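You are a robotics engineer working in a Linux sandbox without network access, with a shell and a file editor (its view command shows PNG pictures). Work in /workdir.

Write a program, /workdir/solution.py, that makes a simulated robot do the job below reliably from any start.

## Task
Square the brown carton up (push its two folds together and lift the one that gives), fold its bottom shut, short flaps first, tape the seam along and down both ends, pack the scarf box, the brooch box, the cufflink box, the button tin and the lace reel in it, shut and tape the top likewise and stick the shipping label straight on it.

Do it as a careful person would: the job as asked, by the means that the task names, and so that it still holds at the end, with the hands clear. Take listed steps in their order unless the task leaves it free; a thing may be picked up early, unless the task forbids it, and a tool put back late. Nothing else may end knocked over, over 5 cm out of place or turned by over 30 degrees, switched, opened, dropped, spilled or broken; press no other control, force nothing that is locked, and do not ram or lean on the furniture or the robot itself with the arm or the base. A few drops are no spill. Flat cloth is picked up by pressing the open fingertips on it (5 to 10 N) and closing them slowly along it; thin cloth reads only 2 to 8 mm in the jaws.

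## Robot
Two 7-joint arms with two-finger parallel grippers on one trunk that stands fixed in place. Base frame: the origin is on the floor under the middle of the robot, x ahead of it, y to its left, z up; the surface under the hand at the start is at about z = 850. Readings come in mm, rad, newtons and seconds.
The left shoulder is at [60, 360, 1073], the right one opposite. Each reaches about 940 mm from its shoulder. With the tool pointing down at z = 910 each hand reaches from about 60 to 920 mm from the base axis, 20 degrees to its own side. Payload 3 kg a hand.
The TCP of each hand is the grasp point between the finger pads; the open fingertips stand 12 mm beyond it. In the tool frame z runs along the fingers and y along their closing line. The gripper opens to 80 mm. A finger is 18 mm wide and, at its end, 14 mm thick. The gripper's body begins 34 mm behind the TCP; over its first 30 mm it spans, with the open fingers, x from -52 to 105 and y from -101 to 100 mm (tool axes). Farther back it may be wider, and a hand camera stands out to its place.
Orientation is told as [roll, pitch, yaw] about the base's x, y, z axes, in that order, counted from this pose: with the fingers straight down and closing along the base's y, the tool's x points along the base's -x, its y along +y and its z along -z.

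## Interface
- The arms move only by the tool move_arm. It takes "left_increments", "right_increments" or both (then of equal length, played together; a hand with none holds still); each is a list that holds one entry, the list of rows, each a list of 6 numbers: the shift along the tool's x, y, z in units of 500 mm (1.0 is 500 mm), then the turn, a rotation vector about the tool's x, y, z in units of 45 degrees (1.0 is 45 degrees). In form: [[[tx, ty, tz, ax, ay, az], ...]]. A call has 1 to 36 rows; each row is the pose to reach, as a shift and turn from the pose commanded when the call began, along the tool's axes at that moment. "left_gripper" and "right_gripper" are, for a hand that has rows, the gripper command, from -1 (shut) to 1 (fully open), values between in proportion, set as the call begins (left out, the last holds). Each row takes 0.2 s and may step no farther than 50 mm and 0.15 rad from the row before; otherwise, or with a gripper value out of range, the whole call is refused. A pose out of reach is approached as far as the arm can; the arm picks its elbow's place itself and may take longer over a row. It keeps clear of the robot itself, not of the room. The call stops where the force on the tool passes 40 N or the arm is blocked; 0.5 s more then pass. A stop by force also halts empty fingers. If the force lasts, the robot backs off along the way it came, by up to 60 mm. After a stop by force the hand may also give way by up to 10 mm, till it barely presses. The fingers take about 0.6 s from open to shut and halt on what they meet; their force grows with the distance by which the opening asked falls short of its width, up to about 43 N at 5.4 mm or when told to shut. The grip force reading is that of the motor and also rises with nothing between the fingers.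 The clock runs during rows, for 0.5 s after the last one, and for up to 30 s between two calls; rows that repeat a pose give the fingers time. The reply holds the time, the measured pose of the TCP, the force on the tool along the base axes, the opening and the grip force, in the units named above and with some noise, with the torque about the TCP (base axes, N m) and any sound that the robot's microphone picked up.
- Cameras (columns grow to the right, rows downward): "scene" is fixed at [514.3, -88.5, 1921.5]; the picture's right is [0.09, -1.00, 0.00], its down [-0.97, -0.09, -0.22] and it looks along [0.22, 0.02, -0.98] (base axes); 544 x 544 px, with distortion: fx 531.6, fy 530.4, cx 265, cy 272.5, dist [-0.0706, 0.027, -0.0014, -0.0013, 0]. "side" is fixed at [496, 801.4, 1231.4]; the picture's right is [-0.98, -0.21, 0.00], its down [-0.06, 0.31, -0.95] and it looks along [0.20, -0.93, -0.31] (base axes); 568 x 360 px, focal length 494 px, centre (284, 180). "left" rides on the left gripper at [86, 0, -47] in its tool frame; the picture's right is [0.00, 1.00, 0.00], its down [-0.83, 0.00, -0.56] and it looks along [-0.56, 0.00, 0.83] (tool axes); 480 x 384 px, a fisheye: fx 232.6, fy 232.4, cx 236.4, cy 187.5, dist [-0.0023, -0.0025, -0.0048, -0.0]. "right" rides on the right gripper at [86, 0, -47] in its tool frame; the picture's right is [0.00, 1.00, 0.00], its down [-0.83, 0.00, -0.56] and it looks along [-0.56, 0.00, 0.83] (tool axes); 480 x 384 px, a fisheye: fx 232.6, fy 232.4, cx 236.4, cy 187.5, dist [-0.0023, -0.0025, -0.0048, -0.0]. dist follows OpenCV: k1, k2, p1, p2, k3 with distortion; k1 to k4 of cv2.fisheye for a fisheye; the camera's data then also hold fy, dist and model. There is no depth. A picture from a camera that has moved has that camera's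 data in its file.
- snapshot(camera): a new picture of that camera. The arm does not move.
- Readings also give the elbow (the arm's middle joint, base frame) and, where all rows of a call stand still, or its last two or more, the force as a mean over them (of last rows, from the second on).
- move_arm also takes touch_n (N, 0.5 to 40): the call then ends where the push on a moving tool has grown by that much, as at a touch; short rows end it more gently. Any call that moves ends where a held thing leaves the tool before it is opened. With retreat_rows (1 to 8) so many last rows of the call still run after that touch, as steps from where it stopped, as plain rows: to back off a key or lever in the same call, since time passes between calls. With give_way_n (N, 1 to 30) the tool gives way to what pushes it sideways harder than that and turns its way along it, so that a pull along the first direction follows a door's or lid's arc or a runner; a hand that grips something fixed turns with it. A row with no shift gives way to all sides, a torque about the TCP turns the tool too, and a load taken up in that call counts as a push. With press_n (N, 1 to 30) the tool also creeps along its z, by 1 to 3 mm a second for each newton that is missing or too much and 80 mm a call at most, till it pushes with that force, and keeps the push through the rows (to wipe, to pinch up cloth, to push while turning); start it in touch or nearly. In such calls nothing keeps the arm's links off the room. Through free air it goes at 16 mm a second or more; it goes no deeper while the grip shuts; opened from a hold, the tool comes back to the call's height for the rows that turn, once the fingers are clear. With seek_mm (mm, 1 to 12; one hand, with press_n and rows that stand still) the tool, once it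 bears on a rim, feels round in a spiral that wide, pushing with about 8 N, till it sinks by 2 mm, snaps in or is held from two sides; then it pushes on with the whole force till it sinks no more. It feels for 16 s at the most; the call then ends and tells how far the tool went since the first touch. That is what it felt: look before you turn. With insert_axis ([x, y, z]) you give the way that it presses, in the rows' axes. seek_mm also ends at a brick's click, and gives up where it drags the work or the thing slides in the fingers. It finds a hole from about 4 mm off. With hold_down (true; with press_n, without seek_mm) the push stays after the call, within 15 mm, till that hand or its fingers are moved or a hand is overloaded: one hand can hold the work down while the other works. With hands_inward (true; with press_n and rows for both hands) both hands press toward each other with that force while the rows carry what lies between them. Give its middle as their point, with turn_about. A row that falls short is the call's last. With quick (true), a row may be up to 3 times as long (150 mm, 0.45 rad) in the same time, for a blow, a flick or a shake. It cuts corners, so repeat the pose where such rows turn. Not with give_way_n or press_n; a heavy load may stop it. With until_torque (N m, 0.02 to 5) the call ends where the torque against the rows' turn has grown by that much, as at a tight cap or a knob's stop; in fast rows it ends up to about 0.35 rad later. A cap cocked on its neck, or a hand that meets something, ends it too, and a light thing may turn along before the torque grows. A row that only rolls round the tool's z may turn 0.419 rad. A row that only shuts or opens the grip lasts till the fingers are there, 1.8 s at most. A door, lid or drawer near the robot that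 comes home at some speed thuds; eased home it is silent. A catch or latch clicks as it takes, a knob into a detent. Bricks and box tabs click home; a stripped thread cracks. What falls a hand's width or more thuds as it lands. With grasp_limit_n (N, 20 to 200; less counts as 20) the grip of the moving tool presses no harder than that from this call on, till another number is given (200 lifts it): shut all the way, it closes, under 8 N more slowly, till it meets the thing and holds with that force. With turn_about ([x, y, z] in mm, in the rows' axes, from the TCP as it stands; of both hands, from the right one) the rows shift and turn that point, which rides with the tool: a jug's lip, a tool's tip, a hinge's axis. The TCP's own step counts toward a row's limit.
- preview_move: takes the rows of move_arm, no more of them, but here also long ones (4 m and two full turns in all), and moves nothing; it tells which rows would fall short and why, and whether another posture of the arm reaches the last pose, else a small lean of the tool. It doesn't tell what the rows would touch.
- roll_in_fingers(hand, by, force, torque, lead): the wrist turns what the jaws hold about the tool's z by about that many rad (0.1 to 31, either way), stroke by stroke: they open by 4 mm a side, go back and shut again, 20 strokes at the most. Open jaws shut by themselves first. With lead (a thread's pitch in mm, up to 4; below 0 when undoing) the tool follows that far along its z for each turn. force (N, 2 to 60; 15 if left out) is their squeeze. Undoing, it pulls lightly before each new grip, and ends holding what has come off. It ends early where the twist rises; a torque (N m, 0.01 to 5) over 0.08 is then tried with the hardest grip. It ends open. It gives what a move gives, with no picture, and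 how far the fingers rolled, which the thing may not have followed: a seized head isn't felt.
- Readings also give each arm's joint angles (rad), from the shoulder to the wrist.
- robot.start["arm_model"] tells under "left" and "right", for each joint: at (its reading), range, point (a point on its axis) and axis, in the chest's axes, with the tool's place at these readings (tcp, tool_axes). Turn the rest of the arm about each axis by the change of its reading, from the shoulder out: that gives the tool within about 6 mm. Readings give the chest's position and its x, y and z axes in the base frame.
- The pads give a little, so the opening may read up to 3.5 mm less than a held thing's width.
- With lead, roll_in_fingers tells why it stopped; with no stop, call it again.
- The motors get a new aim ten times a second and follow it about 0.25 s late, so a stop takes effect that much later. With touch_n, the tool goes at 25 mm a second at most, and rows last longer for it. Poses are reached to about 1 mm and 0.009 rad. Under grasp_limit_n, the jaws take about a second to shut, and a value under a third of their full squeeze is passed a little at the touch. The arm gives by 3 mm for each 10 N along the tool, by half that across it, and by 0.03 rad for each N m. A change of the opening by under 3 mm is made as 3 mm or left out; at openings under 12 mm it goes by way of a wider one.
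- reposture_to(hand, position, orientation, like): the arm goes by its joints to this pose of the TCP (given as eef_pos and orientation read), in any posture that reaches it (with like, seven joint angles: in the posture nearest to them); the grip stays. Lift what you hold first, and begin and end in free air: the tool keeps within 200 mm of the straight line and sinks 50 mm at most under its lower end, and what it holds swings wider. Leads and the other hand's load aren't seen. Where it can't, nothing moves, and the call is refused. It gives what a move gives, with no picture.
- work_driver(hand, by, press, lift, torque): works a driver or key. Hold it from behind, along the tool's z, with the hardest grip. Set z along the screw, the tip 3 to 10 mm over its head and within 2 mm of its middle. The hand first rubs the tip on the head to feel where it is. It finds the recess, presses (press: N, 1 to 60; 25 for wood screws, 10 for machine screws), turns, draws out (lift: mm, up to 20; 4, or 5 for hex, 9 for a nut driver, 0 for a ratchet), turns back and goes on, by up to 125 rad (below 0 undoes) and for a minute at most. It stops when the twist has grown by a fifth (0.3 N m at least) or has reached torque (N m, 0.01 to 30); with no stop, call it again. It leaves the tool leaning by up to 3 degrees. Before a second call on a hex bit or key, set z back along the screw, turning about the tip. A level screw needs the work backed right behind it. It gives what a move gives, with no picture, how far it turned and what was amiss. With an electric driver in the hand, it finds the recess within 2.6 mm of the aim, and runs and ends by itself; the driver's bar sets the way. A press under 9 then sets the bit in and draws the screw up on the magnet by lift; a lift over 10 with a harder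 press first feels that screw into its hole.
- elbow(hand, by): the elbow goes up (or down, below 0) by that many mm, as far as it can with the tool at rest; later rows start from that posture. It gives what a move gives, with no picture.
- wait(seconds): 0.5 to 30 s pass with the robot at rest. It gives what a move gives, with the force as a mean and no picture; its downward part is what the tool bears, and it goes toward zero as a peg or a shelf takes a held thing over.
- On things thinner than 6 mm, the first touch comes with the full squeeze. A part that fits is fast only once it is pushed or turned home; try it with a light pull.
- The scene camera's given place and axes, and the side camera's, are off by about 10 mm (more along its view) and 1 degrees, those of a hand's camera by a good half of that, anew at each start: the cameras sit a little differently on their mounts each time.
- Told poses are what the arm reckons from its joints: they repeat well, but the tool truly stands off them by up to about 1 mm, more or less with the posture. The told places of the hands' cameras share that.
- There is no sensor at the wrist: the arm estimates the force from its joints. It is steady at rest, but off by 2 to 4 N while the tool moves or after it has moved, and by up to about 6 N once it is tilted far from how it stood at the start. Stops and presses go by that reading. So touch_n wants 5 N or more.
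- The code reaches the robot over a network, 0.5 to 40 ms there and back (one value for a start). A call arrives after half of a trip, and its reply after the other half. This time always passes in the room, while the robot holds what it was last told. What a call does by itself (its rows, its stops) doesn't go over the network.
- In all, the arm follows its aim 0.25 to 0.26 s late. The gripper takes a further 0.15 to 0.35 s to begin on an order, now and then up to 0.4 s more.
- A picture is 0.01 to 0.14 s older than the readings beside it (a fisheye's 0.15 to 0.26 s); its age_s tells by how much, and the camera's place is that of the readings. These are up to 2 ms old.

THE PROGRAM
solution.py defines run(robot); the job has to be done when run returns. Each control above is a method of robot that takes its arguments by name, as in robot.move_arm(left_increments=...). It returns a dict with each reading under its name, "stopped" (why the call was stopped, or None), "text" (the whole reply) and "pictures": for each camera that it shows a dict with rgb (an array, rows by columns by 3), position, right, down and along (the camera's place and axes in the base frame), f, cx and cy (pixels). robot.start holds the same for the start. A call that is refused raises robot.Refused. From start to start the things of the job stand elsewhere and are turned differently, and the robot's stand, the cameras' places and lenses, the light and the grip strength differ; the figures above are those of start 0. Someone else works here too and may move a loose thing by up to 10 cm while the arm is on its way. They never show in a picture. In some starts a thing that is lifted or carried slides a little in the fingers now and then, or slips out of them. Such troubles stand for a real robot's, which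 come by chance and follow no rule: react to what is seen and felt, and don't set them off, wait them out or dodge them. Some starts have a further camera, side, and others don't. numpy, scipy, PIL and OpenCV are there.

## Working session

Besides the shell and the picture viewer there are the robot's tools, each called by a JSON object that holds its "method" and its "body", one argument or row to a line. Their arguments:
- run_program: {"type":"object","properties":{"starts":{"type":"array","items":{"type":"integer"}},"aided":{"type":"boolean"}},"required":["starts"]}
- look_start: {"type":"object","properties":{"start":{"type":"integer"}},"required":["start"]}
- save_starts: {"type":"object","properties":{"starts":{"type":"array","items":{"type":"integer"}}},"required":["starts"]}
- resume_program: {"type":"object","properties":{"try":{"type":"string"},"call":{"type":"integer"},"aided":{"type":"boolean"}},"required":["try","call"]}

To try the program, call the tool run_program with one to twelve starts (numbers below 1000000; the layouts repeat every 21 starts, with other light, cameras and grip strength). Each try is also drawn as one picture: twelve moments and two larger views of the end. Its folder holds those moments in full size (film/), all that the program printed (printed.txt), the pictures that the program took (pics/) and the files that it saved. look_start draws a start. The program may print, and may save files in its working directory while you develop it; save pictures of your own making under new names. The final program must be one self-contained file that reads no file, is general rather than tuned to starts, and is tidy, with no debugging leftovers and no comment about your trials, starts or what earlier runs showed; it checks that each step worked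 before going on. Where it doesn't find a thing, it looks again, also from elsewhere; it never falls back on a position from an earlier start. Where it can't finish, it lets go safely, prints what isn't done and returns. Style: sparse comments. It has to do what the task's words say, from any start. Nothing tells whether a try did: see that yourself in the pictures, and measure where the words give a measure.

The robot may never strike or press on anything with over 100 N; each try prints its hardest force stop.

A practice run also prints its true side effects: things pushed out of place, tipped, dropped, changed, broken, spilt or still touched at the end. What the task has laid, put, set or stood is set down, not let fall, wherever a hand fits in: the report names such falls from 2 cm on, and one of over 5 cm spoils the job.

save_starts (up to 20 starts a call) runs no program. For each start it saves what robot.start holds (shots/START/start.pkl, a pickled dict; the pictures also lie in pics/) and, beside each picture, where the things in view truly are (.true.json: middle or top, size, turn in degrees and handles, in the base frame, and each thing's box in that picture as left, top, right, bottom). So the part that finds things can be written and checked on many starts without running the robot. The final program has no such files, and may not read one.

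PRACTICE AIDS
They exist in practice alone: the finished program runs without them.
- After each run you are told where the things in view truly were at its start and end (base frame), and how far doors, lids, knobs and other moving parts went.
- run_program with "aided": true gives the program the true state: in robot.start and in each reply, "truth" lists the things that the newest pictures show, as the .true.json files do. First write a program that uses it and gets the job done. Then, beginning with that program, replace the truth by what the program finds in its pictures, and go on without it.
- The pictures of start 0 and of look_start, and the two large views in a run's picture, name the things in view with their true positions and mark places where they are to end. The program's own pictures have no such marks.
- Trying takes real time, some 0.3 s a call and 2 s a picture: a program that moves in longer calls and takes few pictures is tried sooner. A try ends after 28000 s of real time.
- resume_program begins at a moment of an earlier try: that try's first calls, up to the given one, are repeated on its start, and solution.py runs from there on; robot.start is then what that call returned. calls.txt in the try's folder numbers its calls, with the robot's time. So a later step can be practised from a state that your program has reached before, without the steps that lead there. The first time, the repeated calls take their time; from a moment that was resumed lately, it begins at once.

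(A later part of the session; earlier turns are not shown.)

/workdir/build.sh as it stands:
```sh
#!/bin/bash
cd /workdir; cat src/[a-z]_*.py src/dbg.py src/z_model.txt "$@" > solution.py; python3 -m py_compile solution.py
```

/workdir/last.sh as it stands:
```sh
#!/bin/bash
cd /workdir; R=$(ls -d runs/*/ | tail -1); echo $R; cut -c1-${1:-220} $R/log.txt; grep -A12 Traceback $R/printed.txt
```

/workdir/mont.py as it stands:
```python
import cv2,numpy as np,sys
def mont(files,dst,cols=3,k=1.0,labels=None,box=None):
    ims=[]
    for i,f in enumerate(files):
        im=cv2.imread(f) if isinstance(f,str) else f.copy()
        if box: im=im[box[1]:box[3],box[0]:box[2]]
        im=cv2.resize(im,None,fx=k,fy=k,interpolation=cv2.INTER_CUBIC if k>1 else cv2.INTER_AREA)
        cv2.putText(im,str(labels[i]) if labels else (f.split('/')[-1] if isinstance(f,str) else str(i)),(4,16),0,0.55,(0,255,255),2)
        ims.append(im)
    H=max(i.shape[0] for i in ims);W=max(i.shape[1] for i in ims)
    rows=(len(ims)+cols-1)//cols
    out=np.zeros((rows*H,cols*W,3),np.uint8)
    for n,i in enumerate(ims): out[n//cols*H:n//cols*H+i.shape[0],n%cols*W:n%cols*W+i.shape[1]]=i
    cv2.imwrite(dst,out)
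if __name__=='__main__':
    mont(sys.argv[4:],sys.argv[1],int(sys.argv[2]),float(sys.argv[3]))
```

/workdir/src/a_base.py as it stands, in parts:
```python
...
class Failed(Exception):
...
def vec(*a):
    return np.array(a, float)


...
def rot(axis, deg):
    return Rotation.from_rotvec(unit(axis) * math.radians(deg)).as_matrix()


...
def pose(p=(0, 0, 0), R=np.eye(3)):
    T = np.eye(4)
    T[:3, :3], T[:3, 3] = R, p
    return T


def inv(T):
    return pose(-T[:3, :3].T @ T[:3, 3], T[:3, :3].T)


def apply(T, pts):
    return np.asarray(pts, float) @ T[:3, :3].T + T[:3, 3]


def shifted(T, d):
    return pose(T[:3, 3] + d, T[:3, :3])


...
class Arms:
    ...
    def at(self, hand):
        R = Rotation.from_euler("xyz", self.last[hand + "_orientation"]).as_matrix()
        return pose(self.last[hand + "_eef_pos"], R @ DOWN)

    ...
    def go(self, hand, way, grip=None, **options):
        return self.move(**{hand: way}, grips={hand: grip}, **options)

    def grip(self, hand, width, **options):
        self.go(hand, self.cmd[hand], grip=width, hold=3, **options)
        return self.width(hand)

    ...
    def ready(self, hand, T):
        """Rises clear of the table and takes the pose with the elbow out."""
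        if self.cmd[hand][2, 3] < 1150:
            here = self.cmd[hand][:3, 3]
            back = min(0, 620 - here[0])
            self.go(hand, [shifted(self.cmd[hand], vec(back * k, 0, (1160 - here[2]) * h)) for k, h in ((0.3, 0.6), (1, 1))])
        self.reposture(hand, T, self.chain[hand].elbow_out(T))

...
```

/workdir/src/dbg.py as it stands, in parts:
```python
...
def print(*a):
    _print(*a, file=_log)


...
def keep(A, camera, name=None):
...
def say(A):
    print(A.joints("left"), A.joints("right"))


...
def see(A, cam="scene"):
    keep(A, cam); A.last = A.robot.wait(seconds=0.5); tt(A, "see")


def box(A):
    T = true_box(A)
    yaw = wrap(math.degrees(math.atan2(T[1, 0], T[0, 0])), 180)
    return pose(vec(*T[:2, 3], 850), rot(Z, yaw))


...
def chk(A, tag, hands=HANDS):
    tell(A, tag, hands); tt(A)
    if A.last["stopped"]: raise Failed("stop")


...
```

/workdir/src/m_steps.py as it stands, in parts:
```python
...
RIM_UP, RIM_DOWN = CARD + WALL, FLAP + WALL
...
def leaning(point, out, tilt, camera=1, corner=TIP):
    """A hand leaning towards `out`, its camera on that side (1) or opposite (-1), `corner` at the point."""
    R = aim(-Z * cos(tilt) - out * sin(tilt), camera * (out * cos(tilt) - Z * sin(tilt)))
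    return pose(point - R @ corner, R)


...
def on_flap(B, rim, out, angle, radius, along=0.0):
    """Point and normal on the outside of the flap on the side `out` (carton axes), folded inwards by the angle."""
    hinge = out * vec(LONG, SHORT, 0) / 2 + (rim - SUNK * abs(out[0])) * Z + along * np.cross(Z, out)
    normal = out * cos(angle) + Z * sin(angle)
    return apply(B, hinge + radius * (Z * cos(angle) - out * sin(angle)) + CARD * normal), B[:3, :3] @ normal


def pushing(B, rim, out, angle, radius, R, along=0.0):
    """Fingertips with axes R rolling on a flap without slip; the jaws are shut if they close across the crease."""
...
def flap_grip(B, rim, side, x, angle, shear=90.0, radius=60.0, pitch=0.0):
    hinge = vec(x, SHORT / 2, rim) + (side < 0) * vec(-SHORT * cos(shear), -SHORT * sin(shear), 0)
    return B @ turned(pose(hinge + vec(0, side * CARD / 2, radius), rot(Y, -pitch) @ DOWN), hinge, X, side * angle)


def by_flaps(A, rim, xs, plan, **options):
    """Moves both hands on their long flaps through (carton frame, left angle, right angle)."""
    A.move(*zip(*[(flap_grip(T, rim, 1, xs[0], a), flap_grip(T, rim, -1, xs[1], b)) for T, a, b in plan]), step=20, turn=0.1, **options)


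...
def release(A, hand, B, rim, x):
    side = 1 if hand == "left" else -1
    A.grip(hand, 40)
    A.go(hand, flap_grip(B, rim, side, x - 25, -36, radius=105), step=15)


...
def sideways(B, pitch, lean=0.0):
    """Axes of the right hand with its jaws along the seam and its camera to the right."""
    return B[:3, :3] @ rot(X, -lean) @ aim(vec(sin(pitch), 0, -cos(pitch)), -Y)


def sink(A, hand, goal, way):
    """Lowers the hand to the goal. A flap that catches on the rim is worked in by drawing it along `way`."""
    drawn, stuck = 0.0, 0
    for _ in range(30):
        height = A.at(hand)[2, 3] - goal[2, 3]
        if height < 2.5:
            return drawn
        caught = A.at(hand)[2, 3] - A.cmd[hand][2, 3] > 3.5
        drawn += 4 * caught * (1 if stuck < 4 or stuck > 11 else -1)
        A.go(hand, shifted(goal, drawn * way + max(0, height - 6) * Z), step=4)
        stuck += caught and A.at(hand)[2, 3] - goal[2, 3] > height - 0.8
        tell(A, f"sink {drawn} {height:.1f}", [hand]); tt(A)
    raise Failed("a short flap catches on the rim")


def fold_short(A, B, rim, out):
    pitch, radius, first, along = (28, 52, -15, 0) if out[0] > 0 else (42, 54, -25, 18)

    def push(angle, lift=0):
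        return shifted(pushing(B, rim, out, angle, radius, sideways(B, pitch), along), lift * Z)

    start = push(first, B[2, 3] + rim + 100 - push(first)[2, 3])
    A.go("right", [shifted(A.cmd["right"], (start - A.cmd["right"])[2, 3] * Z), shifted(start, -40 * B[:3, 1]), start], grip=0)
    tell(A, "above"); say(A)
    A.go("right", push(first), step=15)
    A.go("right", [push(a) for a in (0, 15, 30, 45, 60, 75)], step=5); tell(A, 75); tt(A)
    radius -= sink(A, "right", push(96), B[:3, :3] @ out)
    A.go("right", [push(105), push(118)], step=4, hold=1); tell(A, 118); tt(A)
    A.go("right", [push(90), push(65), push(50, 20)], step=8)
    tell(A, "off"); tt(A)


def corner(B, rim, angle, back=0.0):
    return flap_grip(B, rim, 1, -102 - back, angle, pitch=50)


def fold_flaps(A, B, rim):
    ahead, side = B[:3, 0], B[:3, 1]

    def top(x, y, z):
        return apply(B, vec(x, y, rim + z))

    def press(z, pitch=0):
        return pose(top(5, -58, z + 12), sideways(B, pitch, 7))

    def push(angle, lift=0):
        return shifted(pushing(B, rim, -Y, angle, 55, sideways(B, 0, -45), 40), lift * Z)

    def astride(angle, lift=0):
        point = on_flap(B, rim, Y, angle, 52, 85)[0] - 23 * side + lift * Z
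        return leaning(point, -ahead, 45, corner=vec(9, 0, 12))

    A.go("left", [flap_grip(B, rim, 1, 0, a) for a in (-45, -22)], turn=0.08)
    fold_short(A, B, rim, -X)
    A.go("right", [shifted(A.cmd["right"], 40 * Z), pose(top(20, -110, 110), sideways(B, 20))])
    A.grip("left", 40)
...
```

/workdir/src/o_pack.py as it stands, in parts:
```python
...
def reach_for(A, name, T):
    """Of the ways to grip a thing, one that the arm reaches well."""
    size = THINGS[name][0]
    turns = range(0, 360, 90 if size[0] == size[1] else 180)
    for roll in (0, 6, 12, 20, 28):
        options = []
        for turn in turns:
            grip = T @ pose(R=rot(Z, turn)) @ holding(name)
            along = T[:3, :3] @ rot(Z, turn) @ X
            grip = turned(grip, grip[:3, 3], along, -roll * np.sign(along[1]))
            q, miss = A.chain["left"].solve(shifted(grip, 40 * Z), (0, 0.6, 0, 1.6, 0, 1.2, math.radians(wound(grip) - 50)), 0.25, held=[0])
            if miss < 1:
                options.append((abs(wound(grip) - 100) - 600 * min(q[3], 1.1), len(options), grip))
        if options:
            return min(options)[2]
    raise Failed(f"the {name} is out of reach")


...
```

```bash
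cd /workdir && ./last.sh 200 | sed 's/wall=88 b\[[^]]*\]//' ; python3 mont.py v/a.png 3 1 $(ls -d runs/* | tail -1)/p0[1-6]*.png
```

```text
runs/054_start2/
[both] t=350.0 | l [ 701   37 1015] e1.0/0.00 F[ 0.4 -0.5  0.6] w3.4 | r [ 627 -115 1016] e1.2/0.01 F[-0.7 -0.3  0.5] w3.2
        t[L0 R0 F-0 B0] at [700.  -39.8 902.2] yaw 178.5 v[  0   0 100]
[ 0.2  0.6  0.4  1.4 -0.3  1.2  0.6] [ 0.1  0.3  0.3  1.9 -0.1  1.   0.5]
[splayed] t=355.3 | l [ 748   90 1058] e3.9/0.01 F[5.7 3.4 0.1] w4.8 | r [ 588 -144 1038] e3.8/0.01 F[-5.8  0.8 -3. ] w3.4
        t[L0 R0 F-108 B-75] at [700.5 -42.1 999.8] yaw 159.8 v[  2   6 100]
[-0.4  1.1  1.   1.1  0.6  1.4 -0.3] [-0.3  0.3  0.3  2.4  2.   1.6 -1.1]
[down] t=359.4 | l [ 740   71 1000] e2.3/0.01 F[2.3 3.8 3.6] w3.4 | r [ 591 -132  994] e2.6/0.00 F[-4.7 -0.1  1.5] w3.2
        t[L0 R0 F-50 B-41] at [700.3 -39.7 902.3] yaw 159.5 v[  0   0 100]
[let go] t=363.0 | l [ 748   92 1087] e0.9/0.01 F[1.9 0.  0.1] w40.5 | r [ 591 -130  993] e1.5/0.00 F[-2.1  3.7  1.2] w3.4
        t[L0 R0 F-51 B-37] at [701.  -37.1 902.4] yaw 159.7 v[  0   0 100]
[scarf box] t=370.2 | l [686 272 880] e0.3/0.01 F[ 1.3 -0.8  0. ] w72.4
        t[L0 R0 F-50 -] at [701.  -37.4 902.3] yaw 159.7 v[  0   0 100]
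[grip] t=372.5 | l [685 272 880] e0.2/0.01 F[ 1.4 -0.8  0.1] w49.0
[-0.4  0.6  0.5  1.9  0.3  0.8  1.2] [-0.1  0.1  0.4  2.3  1.4  0.6 -0.5]
[in] t=379.0 | l [692 -59 912] e1.6/0.00 F[ 1.2 -0.4 -0.2] w49.0 | r [ 591 -130  993] e1.4/0.01 F[-1.1  3.3 -2.2] w3.4
        t[- R0 F-50 -] at [700.9 -37.5 902.3] yaw 159.7 v[  0   0 100]
[down] t=380.7 | l [692 -59 888] e1.5/0.00 F[ 1.8 -1.3  0.9] w49.0 | r [ 591 -131  993] e1.5/0.01 F[-1.6  2.9 -1.8] w3.4
        t[- R-0 F-50 -] at [700.9 -37.3 902.3] yaw 159.7 v[  0   0 100]
[0.1 0.9 0.6 1.3 0.1 0.9 1.6] [-0.1  0.1  0.4  2.3  1.4  0.6 -0.5]
[out] t=384.9 | l [ 692  -59 1075] e1.0/0.01 F[ 1.6 -1.   0.3] w64.0
        t[L0 R-0 F-50 B-37] at [700.9 -37.5 902.2] yaw 159.6 v[  0   0 100]
[brooch box] t=390.4 | l [766 230 878] e0.6/0.01 F[ 1.  -0.6  0.2] w67.1
        t[L0 R-0 F-50 B-37] at [701.  -37.4 902.3] yaw 159.7 v[  0   0 100]
[grip] t=392.7 | l [766 230 878] e0.5/0.01 F[ 1.  -0.5  0.4] w44.3
[-0.3  0.8  0.5  1.5  0.2  1.   1.4] [-0.1  0.1  0.4  2.3  1.4  0.6 -0.5]
[in] t=399.1 | l [688 -71 931] e1.0/0.00 F[ 0.2 -1.1  0.4] w44.3 | r [ 591 -130  993] e1.5/0.01 F[-2.8  3.8 -1.5] w3.2
        t[- R-0 F-50 -] at [700.9 -37.5 902.3] yaw 159.7 v[  0   0 100]
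[down] t=400.9 | l [688 -71 905] e1.2/0.00 F[ 1.4 -1.3  1.2] w44.3 | r [ 591 -130  993] e1.5/0.01 F[-2.8  3.6 -1.4] w3.2
        t[- R-0 F-50 -] at [700.9 -37.5 902.3] yaw 159.7 v[  0   0 100]
[0.1 0.9 0.6 1.3 0.1 0.9 1.6] [-0.1  0.1  0.4  2.3  1.4  0.6 -0.5]
[out] t=404.9 | l [ 688  -71 1074] e1.3/0.00 F[ 1.3 -1.5 -0.1] w59.3
        t[L0 R-0 F-50 B-37] at [701.  -37.5 902.2] yaw 159.7 v[  0   0 100]
[cufflink box] t=410.3 | l [775 306 883] e0.8/0.01 F[-0.1 -1.3  2.4] w62.3
        t[L0 R-0 F-50 -] at [701.  -37.4 902.4] yaw 159.7 v[  0   0 100]
[grip] t=412.6 | l [775 306 883] e0.6/0.01 F[-0.2 -1.2  2.6] w39.3
[-0.3  0.8  0.5  1.5 -0.1  1.   1.5] [-0.1  0.1  0.4  2.3  1.4  0.6 -0.5]
[in] t=418.9 | l [701 -36 941] e0.7/0.00 F[ 0.9 -1.   0.4] w39.3 | r [ 591 -130  993] e1.5/0.01 F[-2.2  2.7 -0.8] w3.2
        t[- - F-50 B-37] at [701.  -37.4 902.4] yaw 159.7 v[  0   0 100]
[down] t=420.6 | l [701 -36 916] e0.9/0.00 F[ 2.1 -0.8  0.5] w39.3 | r [ 591 -130  993] e1.5/0.01 F[-2.2  2.3 -0.7] w3.2
        t[- - F-50 -] at [701.  -37.4 902.3] yaw 159.6 v[  0   0 100]
[ 0.1  0.9  0.6  1.3 -0.2  1.   1.8] [-0.1  0.1  0.4  2.3  1.4  0.6 -0.5]
[out] t=424.4 | l [ 701  -36 1074] e1.1/0.00 F[ 0.2 -1.5 -0.6] w54.3
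        t[L0 R-0 F-50 B-37] at [701.  -37.4 902.3] yaw 159.7 v[  0   0 100]
[button tin] t=436.9 | l [842 210 879] e1.4/0.01 F[ 0.  -0.4  0.3] w74.3
        t[- R-0 F-50 B-37] at [700.9 -37.5 902.2] yaw 159.6 v[  0   0 100]
[grip] t=439.8 | l [842 210 879] e1.3/0.01 F[-0.6 -0.3  0.1] w50.9
[-0.2  0.9  0.6  1.4 -0.8  0.5 -2.6] [-0.1  0.1  0.4  2.3  1.4  0.6 -0.5]
[in] t=453.1 | l [686 -75 957] e1.2/0.01 F[ 0.7 -0.8 -0.2] w50.9 | r [ 591 -131  993] e1.5/0.01 F[-2.5  3.7 -1.7] w3.2
        t[L0 R-0 F-50 -] at [701.  -37.6 902.4] yaw 159.6 v[  0   0 100]
[down] t=454.8 | l [686 -75 932] e1.1/0.01 F[ 0.9 -1.2  0.2] w50.9 | r [ 591 -131  993] e1.5/0.01 F[-2.2  3.6 -2.2] w3.2
        t[- - F-50 -] at [701.  -37.6 902.5] yaw 159.5 v[  0   0 100]
[-2.  -1.2  2.   1.2  1.5  1.5  1.2] [-0.1  0.1  0.4  2.3  1.4  0.6 -0.5]
[out] t=458.6 | l [ 686  -76 1074] e1.8/0.01 F[ 0.8 -2.2 -1.2] w65.9
        t[L0 R-0 F-50 B-37] at [701.  -37.6 902.4] yaw 159.6 v[  0   0 100]
[lace reel] t=471.4 | l [858 304 880] e1.5/0.01 F[1.  0.2 0.1] w73.9
        t[L0 R-0 F-50 -] at [701.  -37.9 902.4] yaw 159.5 v[  0   0 100]
[grip] t=473.9 | l [858 304 880] e1.2/0.01 F[ 0.9  0.4 -0.1] w49.0
[-2.7 -1.1  2.4  1.   0.7  1.1 -3.5] [-0.1  0.1  0.4  2.3  1.4  0.6 -0.5]
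[in] t=487.1 | l [704 -27 962] e1.7/0.01 F[1.7 0.8 1. ] w49.0 | r [ 591 -131  993] e1.5/0.01 F[-3.6  2.7 -1.3] w3.2
        t[L0 R-0 F-50 B-37] at [701.  -37.6 902.4] yaw 159.5 v[  0   0 100]
[down] t=489.4 | l [704 -26 937] e1.5/0.01 F[ 1.3 -1.6  0.3] w49.0 | r [ 591 -131  993] e1.5/0.01 F[-3.2  2.9 -2.3] w3.2
        t[- - F-50 B-37] at [701.  -37.9 902.4] yaw 159.5 v[  0   0 100]
[-2.  -1.   2.1  1.2  0.9  1.3  1.4] [-0.1  0.1  0.4  2.3  1.4  0.6 -0.5]
[out] t=493.2 | l [ 704  -27 1074] e1.6/0.01 F[-0.4 -0.4  0. ] w65.9
        t[L0 R-0 F-50 B-37] at [701.  -37.9 902.4] yaw 159.6 v[  0   0 100]
      see  t[L0 R-0 F-50 B-37] at [701.  -37.8 902.4] yaw 159.6 v[  0   0 100]
scarf box [ -0.8 -15.2  18. ] 70.0 0
brooch box [ -0.1 -43.7  44. ] 70.0 0
cufflink box [-0.7 13.6 47. ] 70.0 0
button tin [ -1. -44.  73.] -20.0 0
lace reel [-3.8 13.5 77. ] -21.0 0
```

View /workdir/v/a.png

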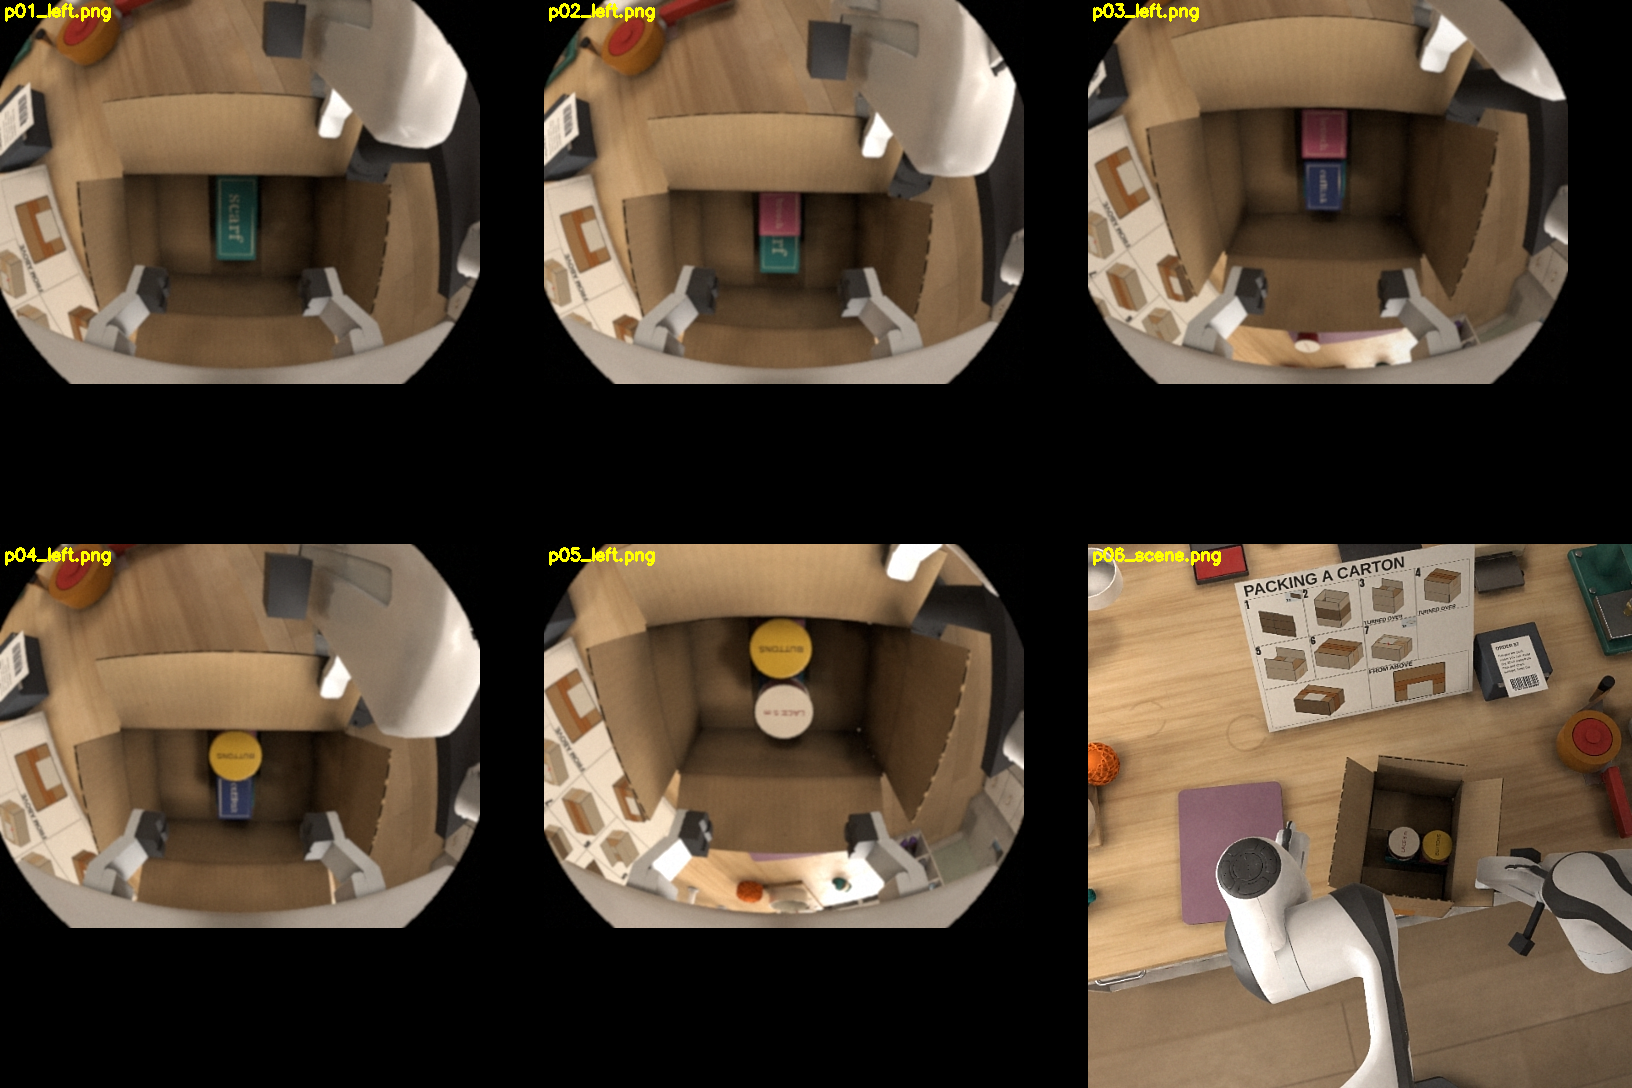

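```bash
cd /workdir && tail -2 runs/054_start2/calls.txt
```

```text
229 495.7 s snapshot
230 496.7 s wait
```

```bash
cd /workdir && python3 - <<'E'
s=open('/workdir/src/m_steps.py').read()
a=s.index('def fold_short')
s=s[:a]+'''def fold_short(A, B, rim, out):
    radius, first, along = (52, -15, 0) if out[0] > 0 else (54, -25, 18)

    def push(angle, lift=0):
        pitch = np.interp(angle, (30, 90), (28, 14)) if out[0] > 0 else 42
        return shifted(pushing(B, rim, out, angle, radius, sideways(B, pitch), along), lift * Z)

    start = push(first, B[2, 3] + rim + 100 - push(first)[2, 3])
    A.go("right", [shifted(A.cmd["right"], (start - A.cmd["right"])[2, 3] * Z), shifted(start, -40 * B[:3, 1]), start], grip=0)
    chk(A, "above"); say(A)
    A.go("right", push(first), step=15)
    A.go("right", [push(a) for a in (0, 15, 30, 45, 60, 75)], step=5); chk(A, 75)
    radius -= sink(A, "right", push(96), B[:3, :3] @ out)
    A.go("right", [push(105), push(118)], step=4, hold=1); chk(A, 118)
    A.go("right", [push(90), push(65), push(50, 20)], step=8)
    chk(A, "off")


def corner(B, rim, angle):
    return flap_grip(B, rim, 1, -102, angle, pitch=50)


def fold_flaps(A, B, rim):
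    ahead, side = B[:3, 0], B[:3, 1]

    def top(x, y, z):
        return apply(B, vec(x, y, rim + z))

    def press(z, pitch=0):
        return pose(top(middle, -58, z + 12), sideways(B, pitch, 7))

    def push(angle, lift=0):
        return shifted(pushing(B, rim, -Y, angle, 55, sideways(B, 0, -45), 40), lift * Z)

    def astride(angle, lift=0):
        point = on_flap(B, rim, Y, angle, 52, 85)[0] - 23 * side + lift * Z
        return leaning(point, -ahead, 42, corner=vec(9, 0, 12))

    A.go("left", flap_grip(B, rim, 1, 0, -22), turn=0.08)
    fold_short(A, B, rim, -X)
    A.go("right", [shifted(A.cmd["right"], 40 * Z), pose(top(20, -110, 110), sideways(B, 20))])
    A.grip("left", 40)
    A.go("left", [flap_grip(B, rim, 1, -96, -18, pitch=25), corner(B, rim, -18)], step=15)
    A.grip("left", 0); chk(A, "corner"); say(A)
    A.go("left", corner(B, rim, -2), turn=0.08)
    fold_short(A, B, rim, X)
    middle = 0
    A.go("right", [press(75, 15), press(55)], grip=80)
    keep(A, "right", "press")
    middle = (inv(B) @ box(A))[0, 3]; print("middle", middle)
    A.go("right", press(55))
    A.go("right", press(-5), step=5); chk(A, "pressed")
    A.go("left", [corner(B, rim, 20), corner(B, rim, 42)], turn=0.08); chk(A, 42)
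    A.go("right", [press(80), pose(top(30, -150, 100), sideways(B, 0, -15)), push(-50, 40)], step=25)
    chk(A, "out")
    A.go("right", push(-50), step=10); chk(A, -50)
    A.go("right", [push(a) for a in (-30, 0, 25, 50, 75, 93)], step=6, hold=1); chk(A, 93)
    A.go("left", corner(B, rim, 18), turn=0.08)
    A.grip("left", 46)
    A.go("left", astride(14), step=10); chk(A, "astride")
    A.go("left", [astride(a) for a in (30, 50, 75, 94)], step=6, hold=1); chk(A, 94)
    A.go("right", [push(93, 20), shifted(push(93, 110), -100 * side)], step=20); chk(A, "held")


def retake_top(A, B):
    T = flap_grip(B, RIM_UP, 1, 0, -37)
    A.ready("left", shifted(flap_grip(B, RIM_UP, 1, 0, 0), vec(-40, 150, 160)))
    A.go("left", [flap_grip(B, RIM_UP, 1, 0, -37, radius=130), T], step=25, grip=50)
    A.grip("left", 0, grasp_limit_n=200)
    by_flaps(A, RIM_UP, (0, -70), [(B, -30, -30), (B, -30, -8), (B, -30, -32)])
    release(A, "right", B, RIM_UP, -70)
'''
open('/workdir/src/m_steps.py','w').write(s)
E
sed -i 's/600 \* min(q\[3\], 1.1)/1500 * min(q[3], 0.85)/' src/o_pack.py
cat > exp/e26.py <<'E'


def main(A):
    B = pose(vec(700, -40, 850), rot(Z, -20))
    retake_top(A, B); see(A)
    fold_flaps(A, B, RIM_UP); see(A)
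E
./build.sh exp/e26.py
```

```text
(no output)
```

{"method": "resume_program", "body": {
  "try": "054_start2",
  "call": 230,
  "aided": true
}}

```text
start 2: the program ran to its end; ended at 576 s after 59 calls; force stops 0; side effects: pc carton left top is still touched; pc carton back top is still touched; pc carton right top is still touched; picture: runs/055_start2/film.png
truly, at the start (base frame, mm): brown carton middle [715.0, -15.0, 852.0], turned -95.0 degrees; scarf box middle [686.0, 278.0, 872.0], turned 83.0 degrees; brown carton inside top [671.0, -11.0, 928.0], turned -95.0 degrees; brooch box middle [765.0, 220.0, 871.0], turned 83.0 degrees; cufflink box middle [776.0, 315.0, 873.0], turned 83.0 degrees; button tin middle [847.0, 210.0, 873.0], turned 83.0 degrees; lace reel middle [859.0, 305.0, 873.0], turned 83.0 degrees; shipping label middle [984.0, -318.0, 925.0], turned -89.0 degrees; brown carton back bottom flap middle [615.0, -157.0, 861.0], turned to 0.0 degrees (shut 90.0, open 0.0); brown carton right bottom flap middle [616.0, -192.0, 854.0], turned to -0.0 degrees (shut 90.0, open 0.0); brown carton back wall middle [703.0, -164.0, 861.0], turned to 178.0 degrees (shut 90.0, open 0.0); brown carton right wall middle [701.0, -199.0, 854.0], turned to 2.0 degrees (shut 90.0, open 0.0); brown carton front bottom flap middle [627.0, -8.0, 852.0], turned to 0.0 degrees (shut 90.0, open 0.0); brown carton left bottom flap middle [633.0, 27.0, 858.0], turned to 0.0 degrees (shut 90.0, open 0.0); brown carton back top flap middle [792.0, -171.0, 861.0], turned to 0.0 degrees (shut 90.0, open 0.0); brown carton left wall middle [718.0, 20.0, 858.0], turned to 2.0 degrees (shut 90.0, open 0.0)
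truly, at the end (base frame, mm): brown carton middle [673.0, -113.0, 902.0], turned 160.0 degrees; scarf box middle [692.0, -59.0, 868.0], turned 69.0 degrees; brooch box middle [682.0, -86.0, 895.0], turned 69.0 degrees; cufflink box middle [702.0, -32.0, 897.0], turned 69.0 degrees; button tin middle [682.0, -85.0, 923.0], turned -21.0 degrees; lace reel middle [699.0, -32.0, 927.0], turned -21.0 degrees; shipping label middle [984.0, -318.0, 925.0], turned -89.0 degrees; brown carton left top flap middle [766.0, -67.0, 949.0], turned to 90.4 degrees (shut 90.0, open 0.0); brown carton left wall middle [803.0, -79.0, 903.0], turned to 88.4 degrees (shut 90.0, open 0.0); brown carton right top flap middle [626.0, -13.0, 965.0], turned to 65.8 degrees (shut 90.0, open 0.0); brown carton back top flap middle [723.0, 33.0, 992.0], turned to -2.4 degrees (shut 90.0, open 0.0); brown carton left bottom flap middle [767.0, -67.0, 856.0], turned to 89.7 degrees (shut 90.0, open 0.0); brown carton back wall middle [723.0, 32.0, 903.0], turned to 91.6 degrees (shut 90.0, open 0.0); brown carton front top flap middle [664.0, -137.0, 982.0], turned to -41.1 degrees (shut 90.0, open 0.0); brown carton front bottom flap middle [686.0, -77.0, 852.0], turned to 89.8 degrees (shut 90.0, open 0.0); brown carton back bottom flap middle [709.0, -4.0, 852.0], turned to 89.8 degrees (shut 90.0, open 0.0)
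truly, parts that move: brown carton back bottom flap turns from 90 (shut) to 0 (open) degrees: 0 at the start, 0 to 90.2 on the way, 89.8 at the end; brown carton right bottom flap turns from 90 (shut) to 0 (open) degrees: -0 at the start, -0 to 89.9 on the way, 89.7 at the end; brown carton back wall turns from 90 (shut) to 0 (open) degrees: 178 at the start, 91.5 to 178 on the way, 91.6 at the end; brown carton right wall turns from 90 (shut) to 0 (open) degrees: 2 at the start, 2 to 88.5 on the way, 88.4 at the end; brown carton front bottom flap turns from 90 (shut) to 0 (open) degrees: 0 at the start, 0 to 90.2 on the way, 89.8 at the end; brown carton left bottom flap turns from 90 (shut) to 0 (open) degrees: 0 at the start, 0 to 89.9 on the way, 89.7 at the end; brown carton back top flap turns from 90 (shut) to 0 (open) degrees: 0 at the start, -74.7 to 0.7 on the way, -2.4 at the end; brown carton left wall turns from 90 (shut) to 0 (open) degrees: 2 at the start, 2 to 88.5 on the way, 88.4 at the end
```

```bash
cd /workdir && ./last.sh 200 | sed 's/ b\[[^]]*\]//' ; python3 mont.py v/a.png 3 1 $(ls -d runs/* | tail -1)/p0[1-6]*.png
```

```text
runs/055_start2/
      see wall=88 t[L0 R-0 F-32 B-31] at [701.4 -39.3 903.5] yaw 159.8 v[ -1  -2 100]
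[above] t=519.0 | l [ 733   53 1010] e1.3/0.00 F[ 0.6 -1.3 -0.2] w3.4 | r [ 542   -2 1054] e1.2/0.01 F[-0.1 -1.4  0.2] w0.0
       wall=88 t[L0 R-0 F-32 B-23] at [701.5 -40.1 904. ] yaw 160.0 v[ -1  -2 100]
[ 0.1  0.7  0.4  1.3  0.2  1.2 -0. ] [ 0.   0.1  0.7  2.1 -1.   0.9  0.2]
[75] t=525.4 | l [ 733   53 1010] e0.8/0.01 F[ 1.5 -2.4 -0.8] w3.4 | r [628 -32 985] e2.8/0.01 F[-1.   2.3  5.7] w0.0
       wall=88 t[L0 R66 F-32 B-23] at [703.3 -40.3 903.9] yaw 160.9 v[ -1  -2 100]
[sink 0.0 16.9] t=526.3 | r [630 -32 981] e2.0/0.01 F[-4.4  2.2  4.5] w0.0
       wall=88 t[L0 R74 F-32 B-24] at [703.3 -40.5 903.9] yaw 160.9 v[ -1  -2 100]
[sink 0.0 12.3] t=527.2 | r [631 -33 977] e2.6/0.01 F[-1.   3.7  4.6] w0.0
       wall=88 t[L0 R79 F-32 B-24] at [703.1 -40.6 904. ] yaw 160.8 v[ -1  -2 100]
[sink 0.0 8.5] t=527.9 | r [632 -33 973] e2.9/0.01 F[0.3 3.2 6.1] w0.0
       wall=88 t[L0 R84 F-32 B-24] at [703.  -40.6 904. ] yaw 160.8 v[ -1  -2 100]
[sink 0.0 5.0] t=528.6 | r [632 -33 970] e2.4/0.01 F[1.3 3.  6. ] w0.0
       wall=88 t[L0 R88 F-33 B-24] at [702.6 -40.7 903.6] yaw 160.8 v[ -1  -2 100]
[118] t=530.4 | l [ 732   53 1010] e1.6/0.01 F[-1.5 -3.  -1. ] w3.4 | r [629 -32 955] e2.6/0.01 F[3.3 2.1 5. ] w0.0
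       wall=88 t[L0 R110 F-41 B-24] at [701.9 -41.3 903.6] yaw 160.6 v[ -1  -2 100]
[off] t=532.9 | l [ 733   54 1010] e1.2/0.00 F[ 0.6 -1.4 -0.1] w3.4 | r [ 620  -30 1016] e1.1/0.01 F[-0.4 -0.8 -0.7] w0.0
       wall=88 t[L0 R56 F-41 B-24] at [702.2 -39.7 903.8] yaw 160.3 v[ -1  -2 100]
[corner] t=542.3 | l [ 636   85 1012] e1.5/0.01 F[ 1.8 -2.1 -0.2] w3.4 | r [ 681 -150 1064] e0.6/0.00 F[ 0.  -0.3 -0.1] w0.0
       wall=88 t[L0 R56 F-41 B-19] at [698.5 -41.1 902.5] yaw 160.0 v[  0   0 100]
[-0.6  0.6  1.3  2.3  0.9 -0.5 -0.9] [-0.3  0.3  0.8  1.9 -0.6  0.9 -0.5]
[above] t=546.1 | l [ 630   69 1016] e1.4/0.01 F[ 1.  -0.2  1. ] w3.4 | r [ 829  -88 1055] e0.8/0.00 F[-0.9 -0.8 -1.3] w0.0
       wall=88 t[L0 R56 F-41 B-3] at [698.6 -41.2 902.5] yaw 159.8 v[  0  -1 100]
[-0.1  0.4  0.8  2.2  1.1 -0.5 -1. ] [ 0.1  0.8  0.6  1.1 -0.8  1.  -0.5]
[75] t=553.0 | l [ 630   69 1016] e1.8/0.01 F[-0.6  1.4  0.3] w3.4 | r [753 -60 989] e1.8/0.01 F[ 0.5 -0.8  3.8] w0.0
       wall=88 t[L70 R56 F-41 B-2] at [698.  -40.4 902.6] yaw 159.6 v[  0   0 100]
[sink 0.0 26.2] t=554.0 | r [751 -59 984] e1.0/0.01 F[-0.6 -2.1  2.9] w0.0
       wall=88 t[L75 R56 F-41 B-2] at [698.  -40.4 902.6] yaw 159.6 v[  0   0 100]
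[sink 0.0 21.2] t=554.9 | r [751 -58 979] e1.4/0.01 F[-2.1 -1.9  3.8] w0.0
       wall=88 t[L79 R56 F-41 B-2] at [698.4 -40.3 902.6] yaw 159.8 v[  0   0 100]
[sink 0.0 16.3] t=555.8 | r [751 -58 976] e2.9/0.01 F[ 0.2 -1.3  6.7] w0.0
       wall=88 t[L82 R57 F-41 B-2] at [698.4 -40.4 902.6] yaw 159.8 v[  0   0 100]
[sink 0.0 13.2] t=556.5 | r [752 -59 974] e4.1/0.02 F[ 2.3 -0.6  7.5] w0.0
       wall=88 t[L83 R58 F-41 B-2] at [698.3 -40.4 902.6] yaw 159.8 v[  0   0 100]
[sink 4.0 11.3] t=557.4 | r [754 -59 970] e2.6/0.01 F[-2.8 -0.1  5.7] w0.0
       wall=88 t[L86 R62 F-41 B-2] at [698.3 -40.4 902.6] yaw 159.7 v[  0   0 100]
[sink 4.0 7.7] t=558.1 | r [756 -60 967] e3.1/0.01 F[ 2.  -0.7  7.3] w0.0
       wall=88 t[L89 R64 F-41 B-2] at [698.3 -40.4 902.6] yaw 159.7 v[  0   0 100]
[sink 4.0 4.7] t=558.9 | r [756 -60 966] e3.3/0.02 F[ 1.1 -3.1  8. ] w0.0
       wall=88 t[L90 R65 F-41 B-2] at [698.  -40.5 902.6] yaw 159.7 v[  0   0 100]
[sink 4.0 3.1] t=559.6 | r [756 -61 965] e3.1/0.01 F[ 2.8 -1.5  6.7] w0.0
       wall=88 t[L90 R66 F-41 B-2] at [698.  -40.7 902.6] yaw 159.6 v[  0   0 100]
[sink 4.0 3.0] t=560.3 | r [756 -61 966] e3.2/0.01 F[ 2.6 -1.5  6.7] w0.0
       wall=88 t[L90 R66 F-41 B-2] at [698.  -40.7 902.6] yaw 159.6 v[  0   0 100]
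[sink 4.0 3.1] t=561.0 | r [756 -61 966] e3.2/0.01 F[ 2.6 -1.5  6.7] w0.0
       wall=88 t[L90 R66 F-41 B-2] at [698.  -40.7 902.6] yaw 159.6 v[  0   0 100]
[sink 4.0 3.1] t=561.8 | r [756 -61 966] e3.2/0.01 F[ 2.5 -1.5  6.7] w0.0
       wall=88 t[L90 R66 F-41 B-2] at [698.  -40.7 902.6] yaw 159.6 v[  0   0 100]
[sink 4.0 3.1] t=562.5 | r [756 -61 966] e3.2/0.01 F[ 2.6 -1.5  6.6] w0.0
       wall=88 t[L90 R66 F-41 B-2] at [698.  -40.7 902.6] yaw 159.6 v[  0   0 100]
[sink 4.0 3.1] t=563.2 | r [756 -61 966] e3.2/0.01 F[ 2.7 -1.5  6.7] w0.0
       wall=88 t[L90 R66 F-41 B-2] at [698.  -40.7 902.6] yaw 159.6 v[  0   0 100]
[sink 4.0 3.1] t=563.9 | r [756 -61 966] e3.2/0.01 F[ 2.6 -1.6  6.7] w0.0
       wall=88 t[L90 R66 F-41 B-2] at [698.  -40.7 902.6] yaw 159.6 v[  0   0 100]
[sink 4.0 3.1] t=564.6 | r [756 -61 966] e3.2/0.01 F[ 2.6 -1.5  6.7] w0.0
       wall=88 t[L90 R66 F-41 B-2] at [697.9 -40.7 902.6] yaw 159.7 v[  0   0 100]
[sink 4.0 3.1] t=565.3 | r [756 -61 966] e3.2/0.01 F[ 2.6 -1.5  6.7] w0.0
       wall=88 t[L90 R66 F-41 B-2] at [697.9 -40.7 902.6] yaw 159.7 v[  0   0 100]
[sink 4.0 3.1] t=566.0 | r [756 -61 966] e3.2/0.01 F[ 2.7 -1.5  6.7] w0.0
       wall=88 t[L90 R66 F-41 B-2] at [697.9 -40.7 902.6] yaw 159.7 v[  0   0 100]
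[sink 4.0 3.1] t=566.7 | r [756 -61 966] e3.2/0.01 F[ 2.5 -1.6  6.6] w0.0
       wall=88 t[L90 R66 F-41 B-2] at [697.9 -40.7 902.6] yaw 159.7 v[  0   0 100]
[sink 4.0 3.1] t=567.4 | r [756 -61 966] e3.2/0.01 F[ 2.6 -1.5  6.6] w0.0
       wall=88 t[L90 R66 F-41 B-2] at [697.9 -40.7 902.6] yaw 159.7 v[  0   0 100]
[sink 4.0 3.1] t=568.1 | r [756 -61 966] e3.2/0.01 F[ 2.6 -1.6  6.7] w0.0
       wall=88 t[L90 R66 F-41 B-2] at [697.9 -40.7 902.6] yaw 159.7 v[  0   0 100]
[sink 4.0 3.1] t=568.9 | r [756 -61 966] e3.2/0.01 F[ 2.5 -1.5  6.7] w0.0
       wall=88 t[L90 R66 F-41 B-2] at [697.9 -40.7 902.6] yaw 159.7 v[  0   0 100]
[sink 4.0 3.1] t=569.6 | r [756 -61 966] e3.2/0.01 F[ 2.6 -1.5  6.7] w0.0
       wall=88 t[L90 R66 F-41 B-2] at [697.9 -40.7 902.6] yaw 159.7 v[  0   0 100]
[sink 4.0 3.1] t=570.3 | r [756 -61 966] e3.2/0.01 F[ 2.5 -1.6  6.6] w0.0
       wall=88 t[L90 R66 F-41 B-2] at [697.9 -40.7 902.6] yaw 159.7 v[  0   0 100]
[sink 4.0 3.1] t=571.0 | r [756 -61 966] e3.2/0.01 F[ 2.6 -1.6  6.7] w0.0
       wall=88 t[L90 R66 F-41 B-2] at [697.9 -40.7 902.6] yaw 159.7 v[  0   0 100]
[sink 4.0 3.1] t=571.7 | r [756 -61 966] e3.2/0.01 F[ 2.6 -1.6  6.6] w0.0
       wall=88 t[L90 R66 F-41 B-2] at [697.9 -40.7 902.6] yaw 159.7 v[  0   0 100]
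[sink 4.0 3.1] t=572.4 | r [756 -61 966] e3.2/0.01 F[ 2.7 -1.6  6.6] w0.0
       wall=88 t[L90 R66 F-41 B-2] at [697.9 -40.7 902.6] yaw 159.7 v[  0   0 100]
[sink 4.0 3.1] t=573.1 | r [756 -61 966] e3.2/0.01 F[ 2.5 -1.5  6.7] w0.0
       wall=88 t[L90 R66 F-41 B-2] at [697.9 -40.7 902.6] yaw 159.7 v[  0   0 100]
[sink 4.0 3.1] t=573.8 | r [756 -61 966] e3.2/0.01 F[ 2.5 -1.6  6.7] w0.0
       wall=88 t[L90 R66 F-41 B-2] at [697.9 -40.7 902.6] yaw 159.7 v[  0   0 100]
[sink 4.0 3.1] t=574.5 | r [756 -61 966] e3.2/0.01 F[ 2.4 -1.6  6.7] w0.0
       wall=88 t[L90 R66 F-41 B-2] at [697.9 -40.7 902.6] yaw 159.7 v[  0   0 100]
[sink 4.0 3.1] t=575.2 | r [756 -61 966] e3.2/0.01 F[ 2.6 -1.5  6.7] w0.0
       wall=88 t[L90 R66 F-41 B-2] at [697.9 -40.7 902.6] yaw 159.7 v[  0   0 100]
FAILED ['main:818', 'fold_flaps:476', 'fold_short:443'] a short flap catches on the rim
[fail] t=575.2 | l [ 629   69 1016] e2.0/0.01 F[-1.7  1.   0.5] w3.4 | r [756 -61 966] e3.2/0.01 F[ 2.6 -1.5  6.7] w0.0
[-0.1  0.4  0.8  2.2  1.1 -0.5 -1. ] [-0.   0.8  0.6  1.4 -0.7  1.  -0.4]
      see wall=88 t[L90 R66 F-41 B-2] at [697.8 -40.8 902.6] yaw 159.7 v[  0   0 100]
```

```bash
cd /workdir && python3 - <<'E'
s=open('/workdir/src/m_steps.py').read()
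a=s.index('def sink'); b=s.index('def corner')
s=s[:a]+'''def fold_short(A, B, rim, out):
    radius, first, last, along = (52, -15, 124, 0) if out[0] > 0 else (54, -25, 116, 18)

    def push(angle, lift=0, drawn=0):
        pitch, lean = (np.interp(angle, (30, 90), (28, 18)), np.interp(angle, (60, 110), (0, 8))) if out[0] > 0 else (42, 0)
        T = pushing(B, rim, out, angle, radius, sideways(B, pitch, lean), along)
        return shifted(T, lift * Z + drawn * B[:3, :3] @ out)

    def caught():
        return A.at("right")[2, 3] - A.cmd["right"][2, 3] > 5

    start = push(first, B[2, 3] + rim + 100 - push(first)[2, 3])
    A.go("right", [shifted(A.cmd["right"], (start - A.cmd["right"])[2, 3] * Z), shifted(start, -40 * B[:3, 1]), start], grip=0)
    A.go("right", push(first), step=15)
    A.go("right", [push(a) for a in (0, 15, 30, 45, 60, 75)], step=5); chk(A, 75)
    # Where the walls are not quite square the flap catches on the rim, and is worked in by drawing it along.
    draws, drawn = iter((4, 8, 12, 16, 10, 4, -2, -8, 0, 8, 16)), 0
    for angle in (81, 87, 93, 99, 105):
        A.go("right", push(angle, 0, drawn), step=4); chk(A, angle, ["right"])
        while caught():
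            drawn = next(draws, None)
            if drawn is None:
                raise Failed("a short flap catches on the rim")
            A.go("right", push(angle, 0, drawn), step=4); chk(A, f"draw {drawn}", ["right"])
    radius -= drawn
    A.go("right", push(last), step=4, hold=1); chk(A, last)
    A.go("right", [push(90), push(65), push(50, 20)], step=8)
    chk(A, "off")


'''+s[b:]
s=s.replace('''    def press(z, pitch=0):
        return pose(top(middle, -58, z + 12), sideways(B, pitch, 7))
''','''    def press(x, z, pitch=0):
        return pose(top(x + middle, -58, z + 12), sideways(B, pitch, 7))
''').replace('''    A.go("right", [press(75, 15), press(55)], grip=80)''','''    A.go("right", press(-18, 75, 15), grip=80)''').replace('''    A.go("right", press(55))
    A.go("right", press(-5), step=5); chk(A, "pressed")''','''    A.go("right", press(-20, 55, 15))
    A.go("right", [press(-12, 42, 15), press(-3, 27, 15)], step=5); chk(A, "near")
    A.go("right", [press(2, 15, 5), press(2, 8)], step=5); chk(A, "both")
    A.go("right", press(1, -5), step=5); chk(A, "pressed")''').replace("[press(80), pose(top(30","[press(0, 80), pose(top(30")
open('/workdir/src/m_steps.py','w').write(s)
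E
grep -n "snapshot" runs/055_start2/calls.txt | tail -3; ./build.sh exp/e26.py
cat > last.sh <<'E'
#!/bin/bash
# prints the newest run's log, each truth line joined to the line before
d=$(ls -d /workdir/runs/* | tail -1); echo $d
python3 - "$d/log.txt" "${1:-200}" <<'P'
import sys,re
out=[]
for l in open(sys.argv[1]):
    l=l.rstrip()
    l=re.sub(r'\[ +','[',re.sub(r' +',' ',l)) if not l.startswith('      ') else '\0'+re.sub(r'\[ +','[',re.sub(r' +',' ',l)).replace(' v[0 0 100]','').replace(' v[0 0 -100]','').replace(' b[- - - -]','').replace(' t[- - - -]','')
    if l[0:1]=='\0' and out: out[-1]+=' ::'+l[1:]
    else: out.append(l.strip('\0'))
for l in out: print(l[:int(sys.argv[2])])
P
E
```

```text
229:229 495.5 s snapshot
238:238 512.8 s snapshot
288:288 575.2 s snapshot
```

{"method": "resume_program", "body": {
  "try": "054_start2",
  "call": 230,
  "aided": true
}}

```text
start 2: the program ran to its end; ended at 596 s after 54 calls; force stops 0; side effects: pc carton back top is still touched; pc carton front top is still touched; picture: runs/056_start2/film.png
truly, at the start (base frame, mm): brown carton middle [715.0, -15.0, 852.0], turned -95.0 degrees; scarf box middle [686.0, 278.0, 872.0], turned 83.0 degrees; brown carton inside top [671.0, -11.0, 928.0], turned -95.0 degrees; brooch box middle [765.0, 220.0, 871.0], turned 83.0 degrees; cufflink box middle [776.0, 315.0, 873.0], turned 83.0 degrees; button tin middle [847.0, 210.0, 873.0], turned 83.0 degrees; lace reel middle [859.0, 305.0, 873.0], turned 83.0 degrees; shipping label middle [984.0, -318.0, 925.0], turned -89.0 degrees; brown carton back bottom flap middle [615.0, -157.0, 861.0], turned to 0.0 degrees (shut 90.0, open 0.0); brown carton right bottom flap middle [616.0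, -192.0, 854.0], turned to -0.0 degrees (shut 90.0, open 0.0); brown carton back wall middle [703.0, -164.0, 861.0], turned to 178.0 degrees (shut 90.0, open 0.0); brown carton right wall middle [701.0, -199.0, 854.0], turned to 2.0 degrees (shut 90.0, open 0.0); brown carton front bottom flap middle [627.0, -8.0, 852.0], turned to 0.0 degrees (shut 90.0, open 0.0); brown carton left bottom flap middle [633.0, 27.0, 858.0], turned to 0.0 degrees (shut 90.0, open 0.0); brown carton back top flap middle [792.0, -171.0, 861.0], turned to 0.0 degrees (shut 90.0, open 0.0); brown carton left wall middle [718.0, 20.0, 858.0], turned to 2.0 degrees (shut 90.0, open 0.0)
truly, at the end (base frame, mm): brown carton middle [677.0, -110.0, 902.0], turned 161.0 degrees; scarf box middle [696.0, -55.0, 868.0], turned 70.0 degrees; brown carton inside top [701.0, -37.0, 858.0], turned 161.0 degrees; brooch box middle [686.0, -82.0, 895.0], turned 70.0 degrees; cufflink box middle [705.0, -29.0, 897.0], turned 70.0 degrees; button tin middle [686.0, -80.0, 923.0], turned -22.0 degrees; lace reel middle [702.0, -29.0, 927.0], turned -19.0 degrees; shipping label middle [984.0, -318.0, 925.0], turned -89.0 degrees; brown carton right top flap middle [631.0, -13.0, 950.0], turned to 89.4 degrees (shut 90.0, open 0.0); brown carton right wall middle [594.0, -1.0, 903.0], turned to 89.2 degrees (shut 90.0, open 0.0); brown carton back top flap middle [712.0, 0.0, 957.0], turned to 85.0 degrees (shut 90.0, open 0.0); brown carton front top flap middle [689.0, -74.0, 957.0], turned to 84.4 degrees (shut 90.0, open 0.0); brown carton right bottom flap middle [631.0, -13.0, 856.0], turned to 89.7 degrees (shut 90.0, open 0.0); brown carton back wall middle [724.0, 36.0, 903.0], turned to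 90.8 degrees (shut 90.0, open 0.0); brown carton back bottom flap middle [712.0, 0.0, 852.0], turned to 89.8 degrees (shut 90.0, open 0.0); brown carton front bottom flap middle [689.0, -74.0, 852.0], turned to 89.8 degrees (shut 90.0, open 0.0)
truly, parts that move: brown carton back bottom flap turns from 90 (shut) to 0 (open) degrees: 0 at the start, 0 to 89.9 on the way, 89.8 at the end; brown carton right bottom flap turns from 90 (shut) to 0 (open) degrees: -0 at the start, -0 to 89.7 on the way, 89.7 at the end; brown carton back wall turns from 90 (shut) to 0 (open) degrees: 178 at the start, 90.8 to 178 on the way, 90.8 at the end; brown carton right wall turns from 90 (shut) to 0 (open) degrees: 2 at the start, 2 to 89.2 on the way, 89.2 at the end; brown carton front bottom flap turns from 90 (shut) to 0 (open) degrees: 0 at the start, 0 to 89.9 on the way, 89.8 at the end; brown carton left bottom flap turns from 90 (shut) to 0 (open) degrees: 0 at the start, 0 to 89.7 on the way, 89.7 at the end; brown carton back top flap turns from 90 (shut) to 0 (open) degrees: 0 at the start, -36.9 to 86 on the way, 85 at the end; brown carton left wall turns from 90 (shut) to 0 (open) degrees: 2 at the start, 2 to 89.2 on the way, 89.2 at the end
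```

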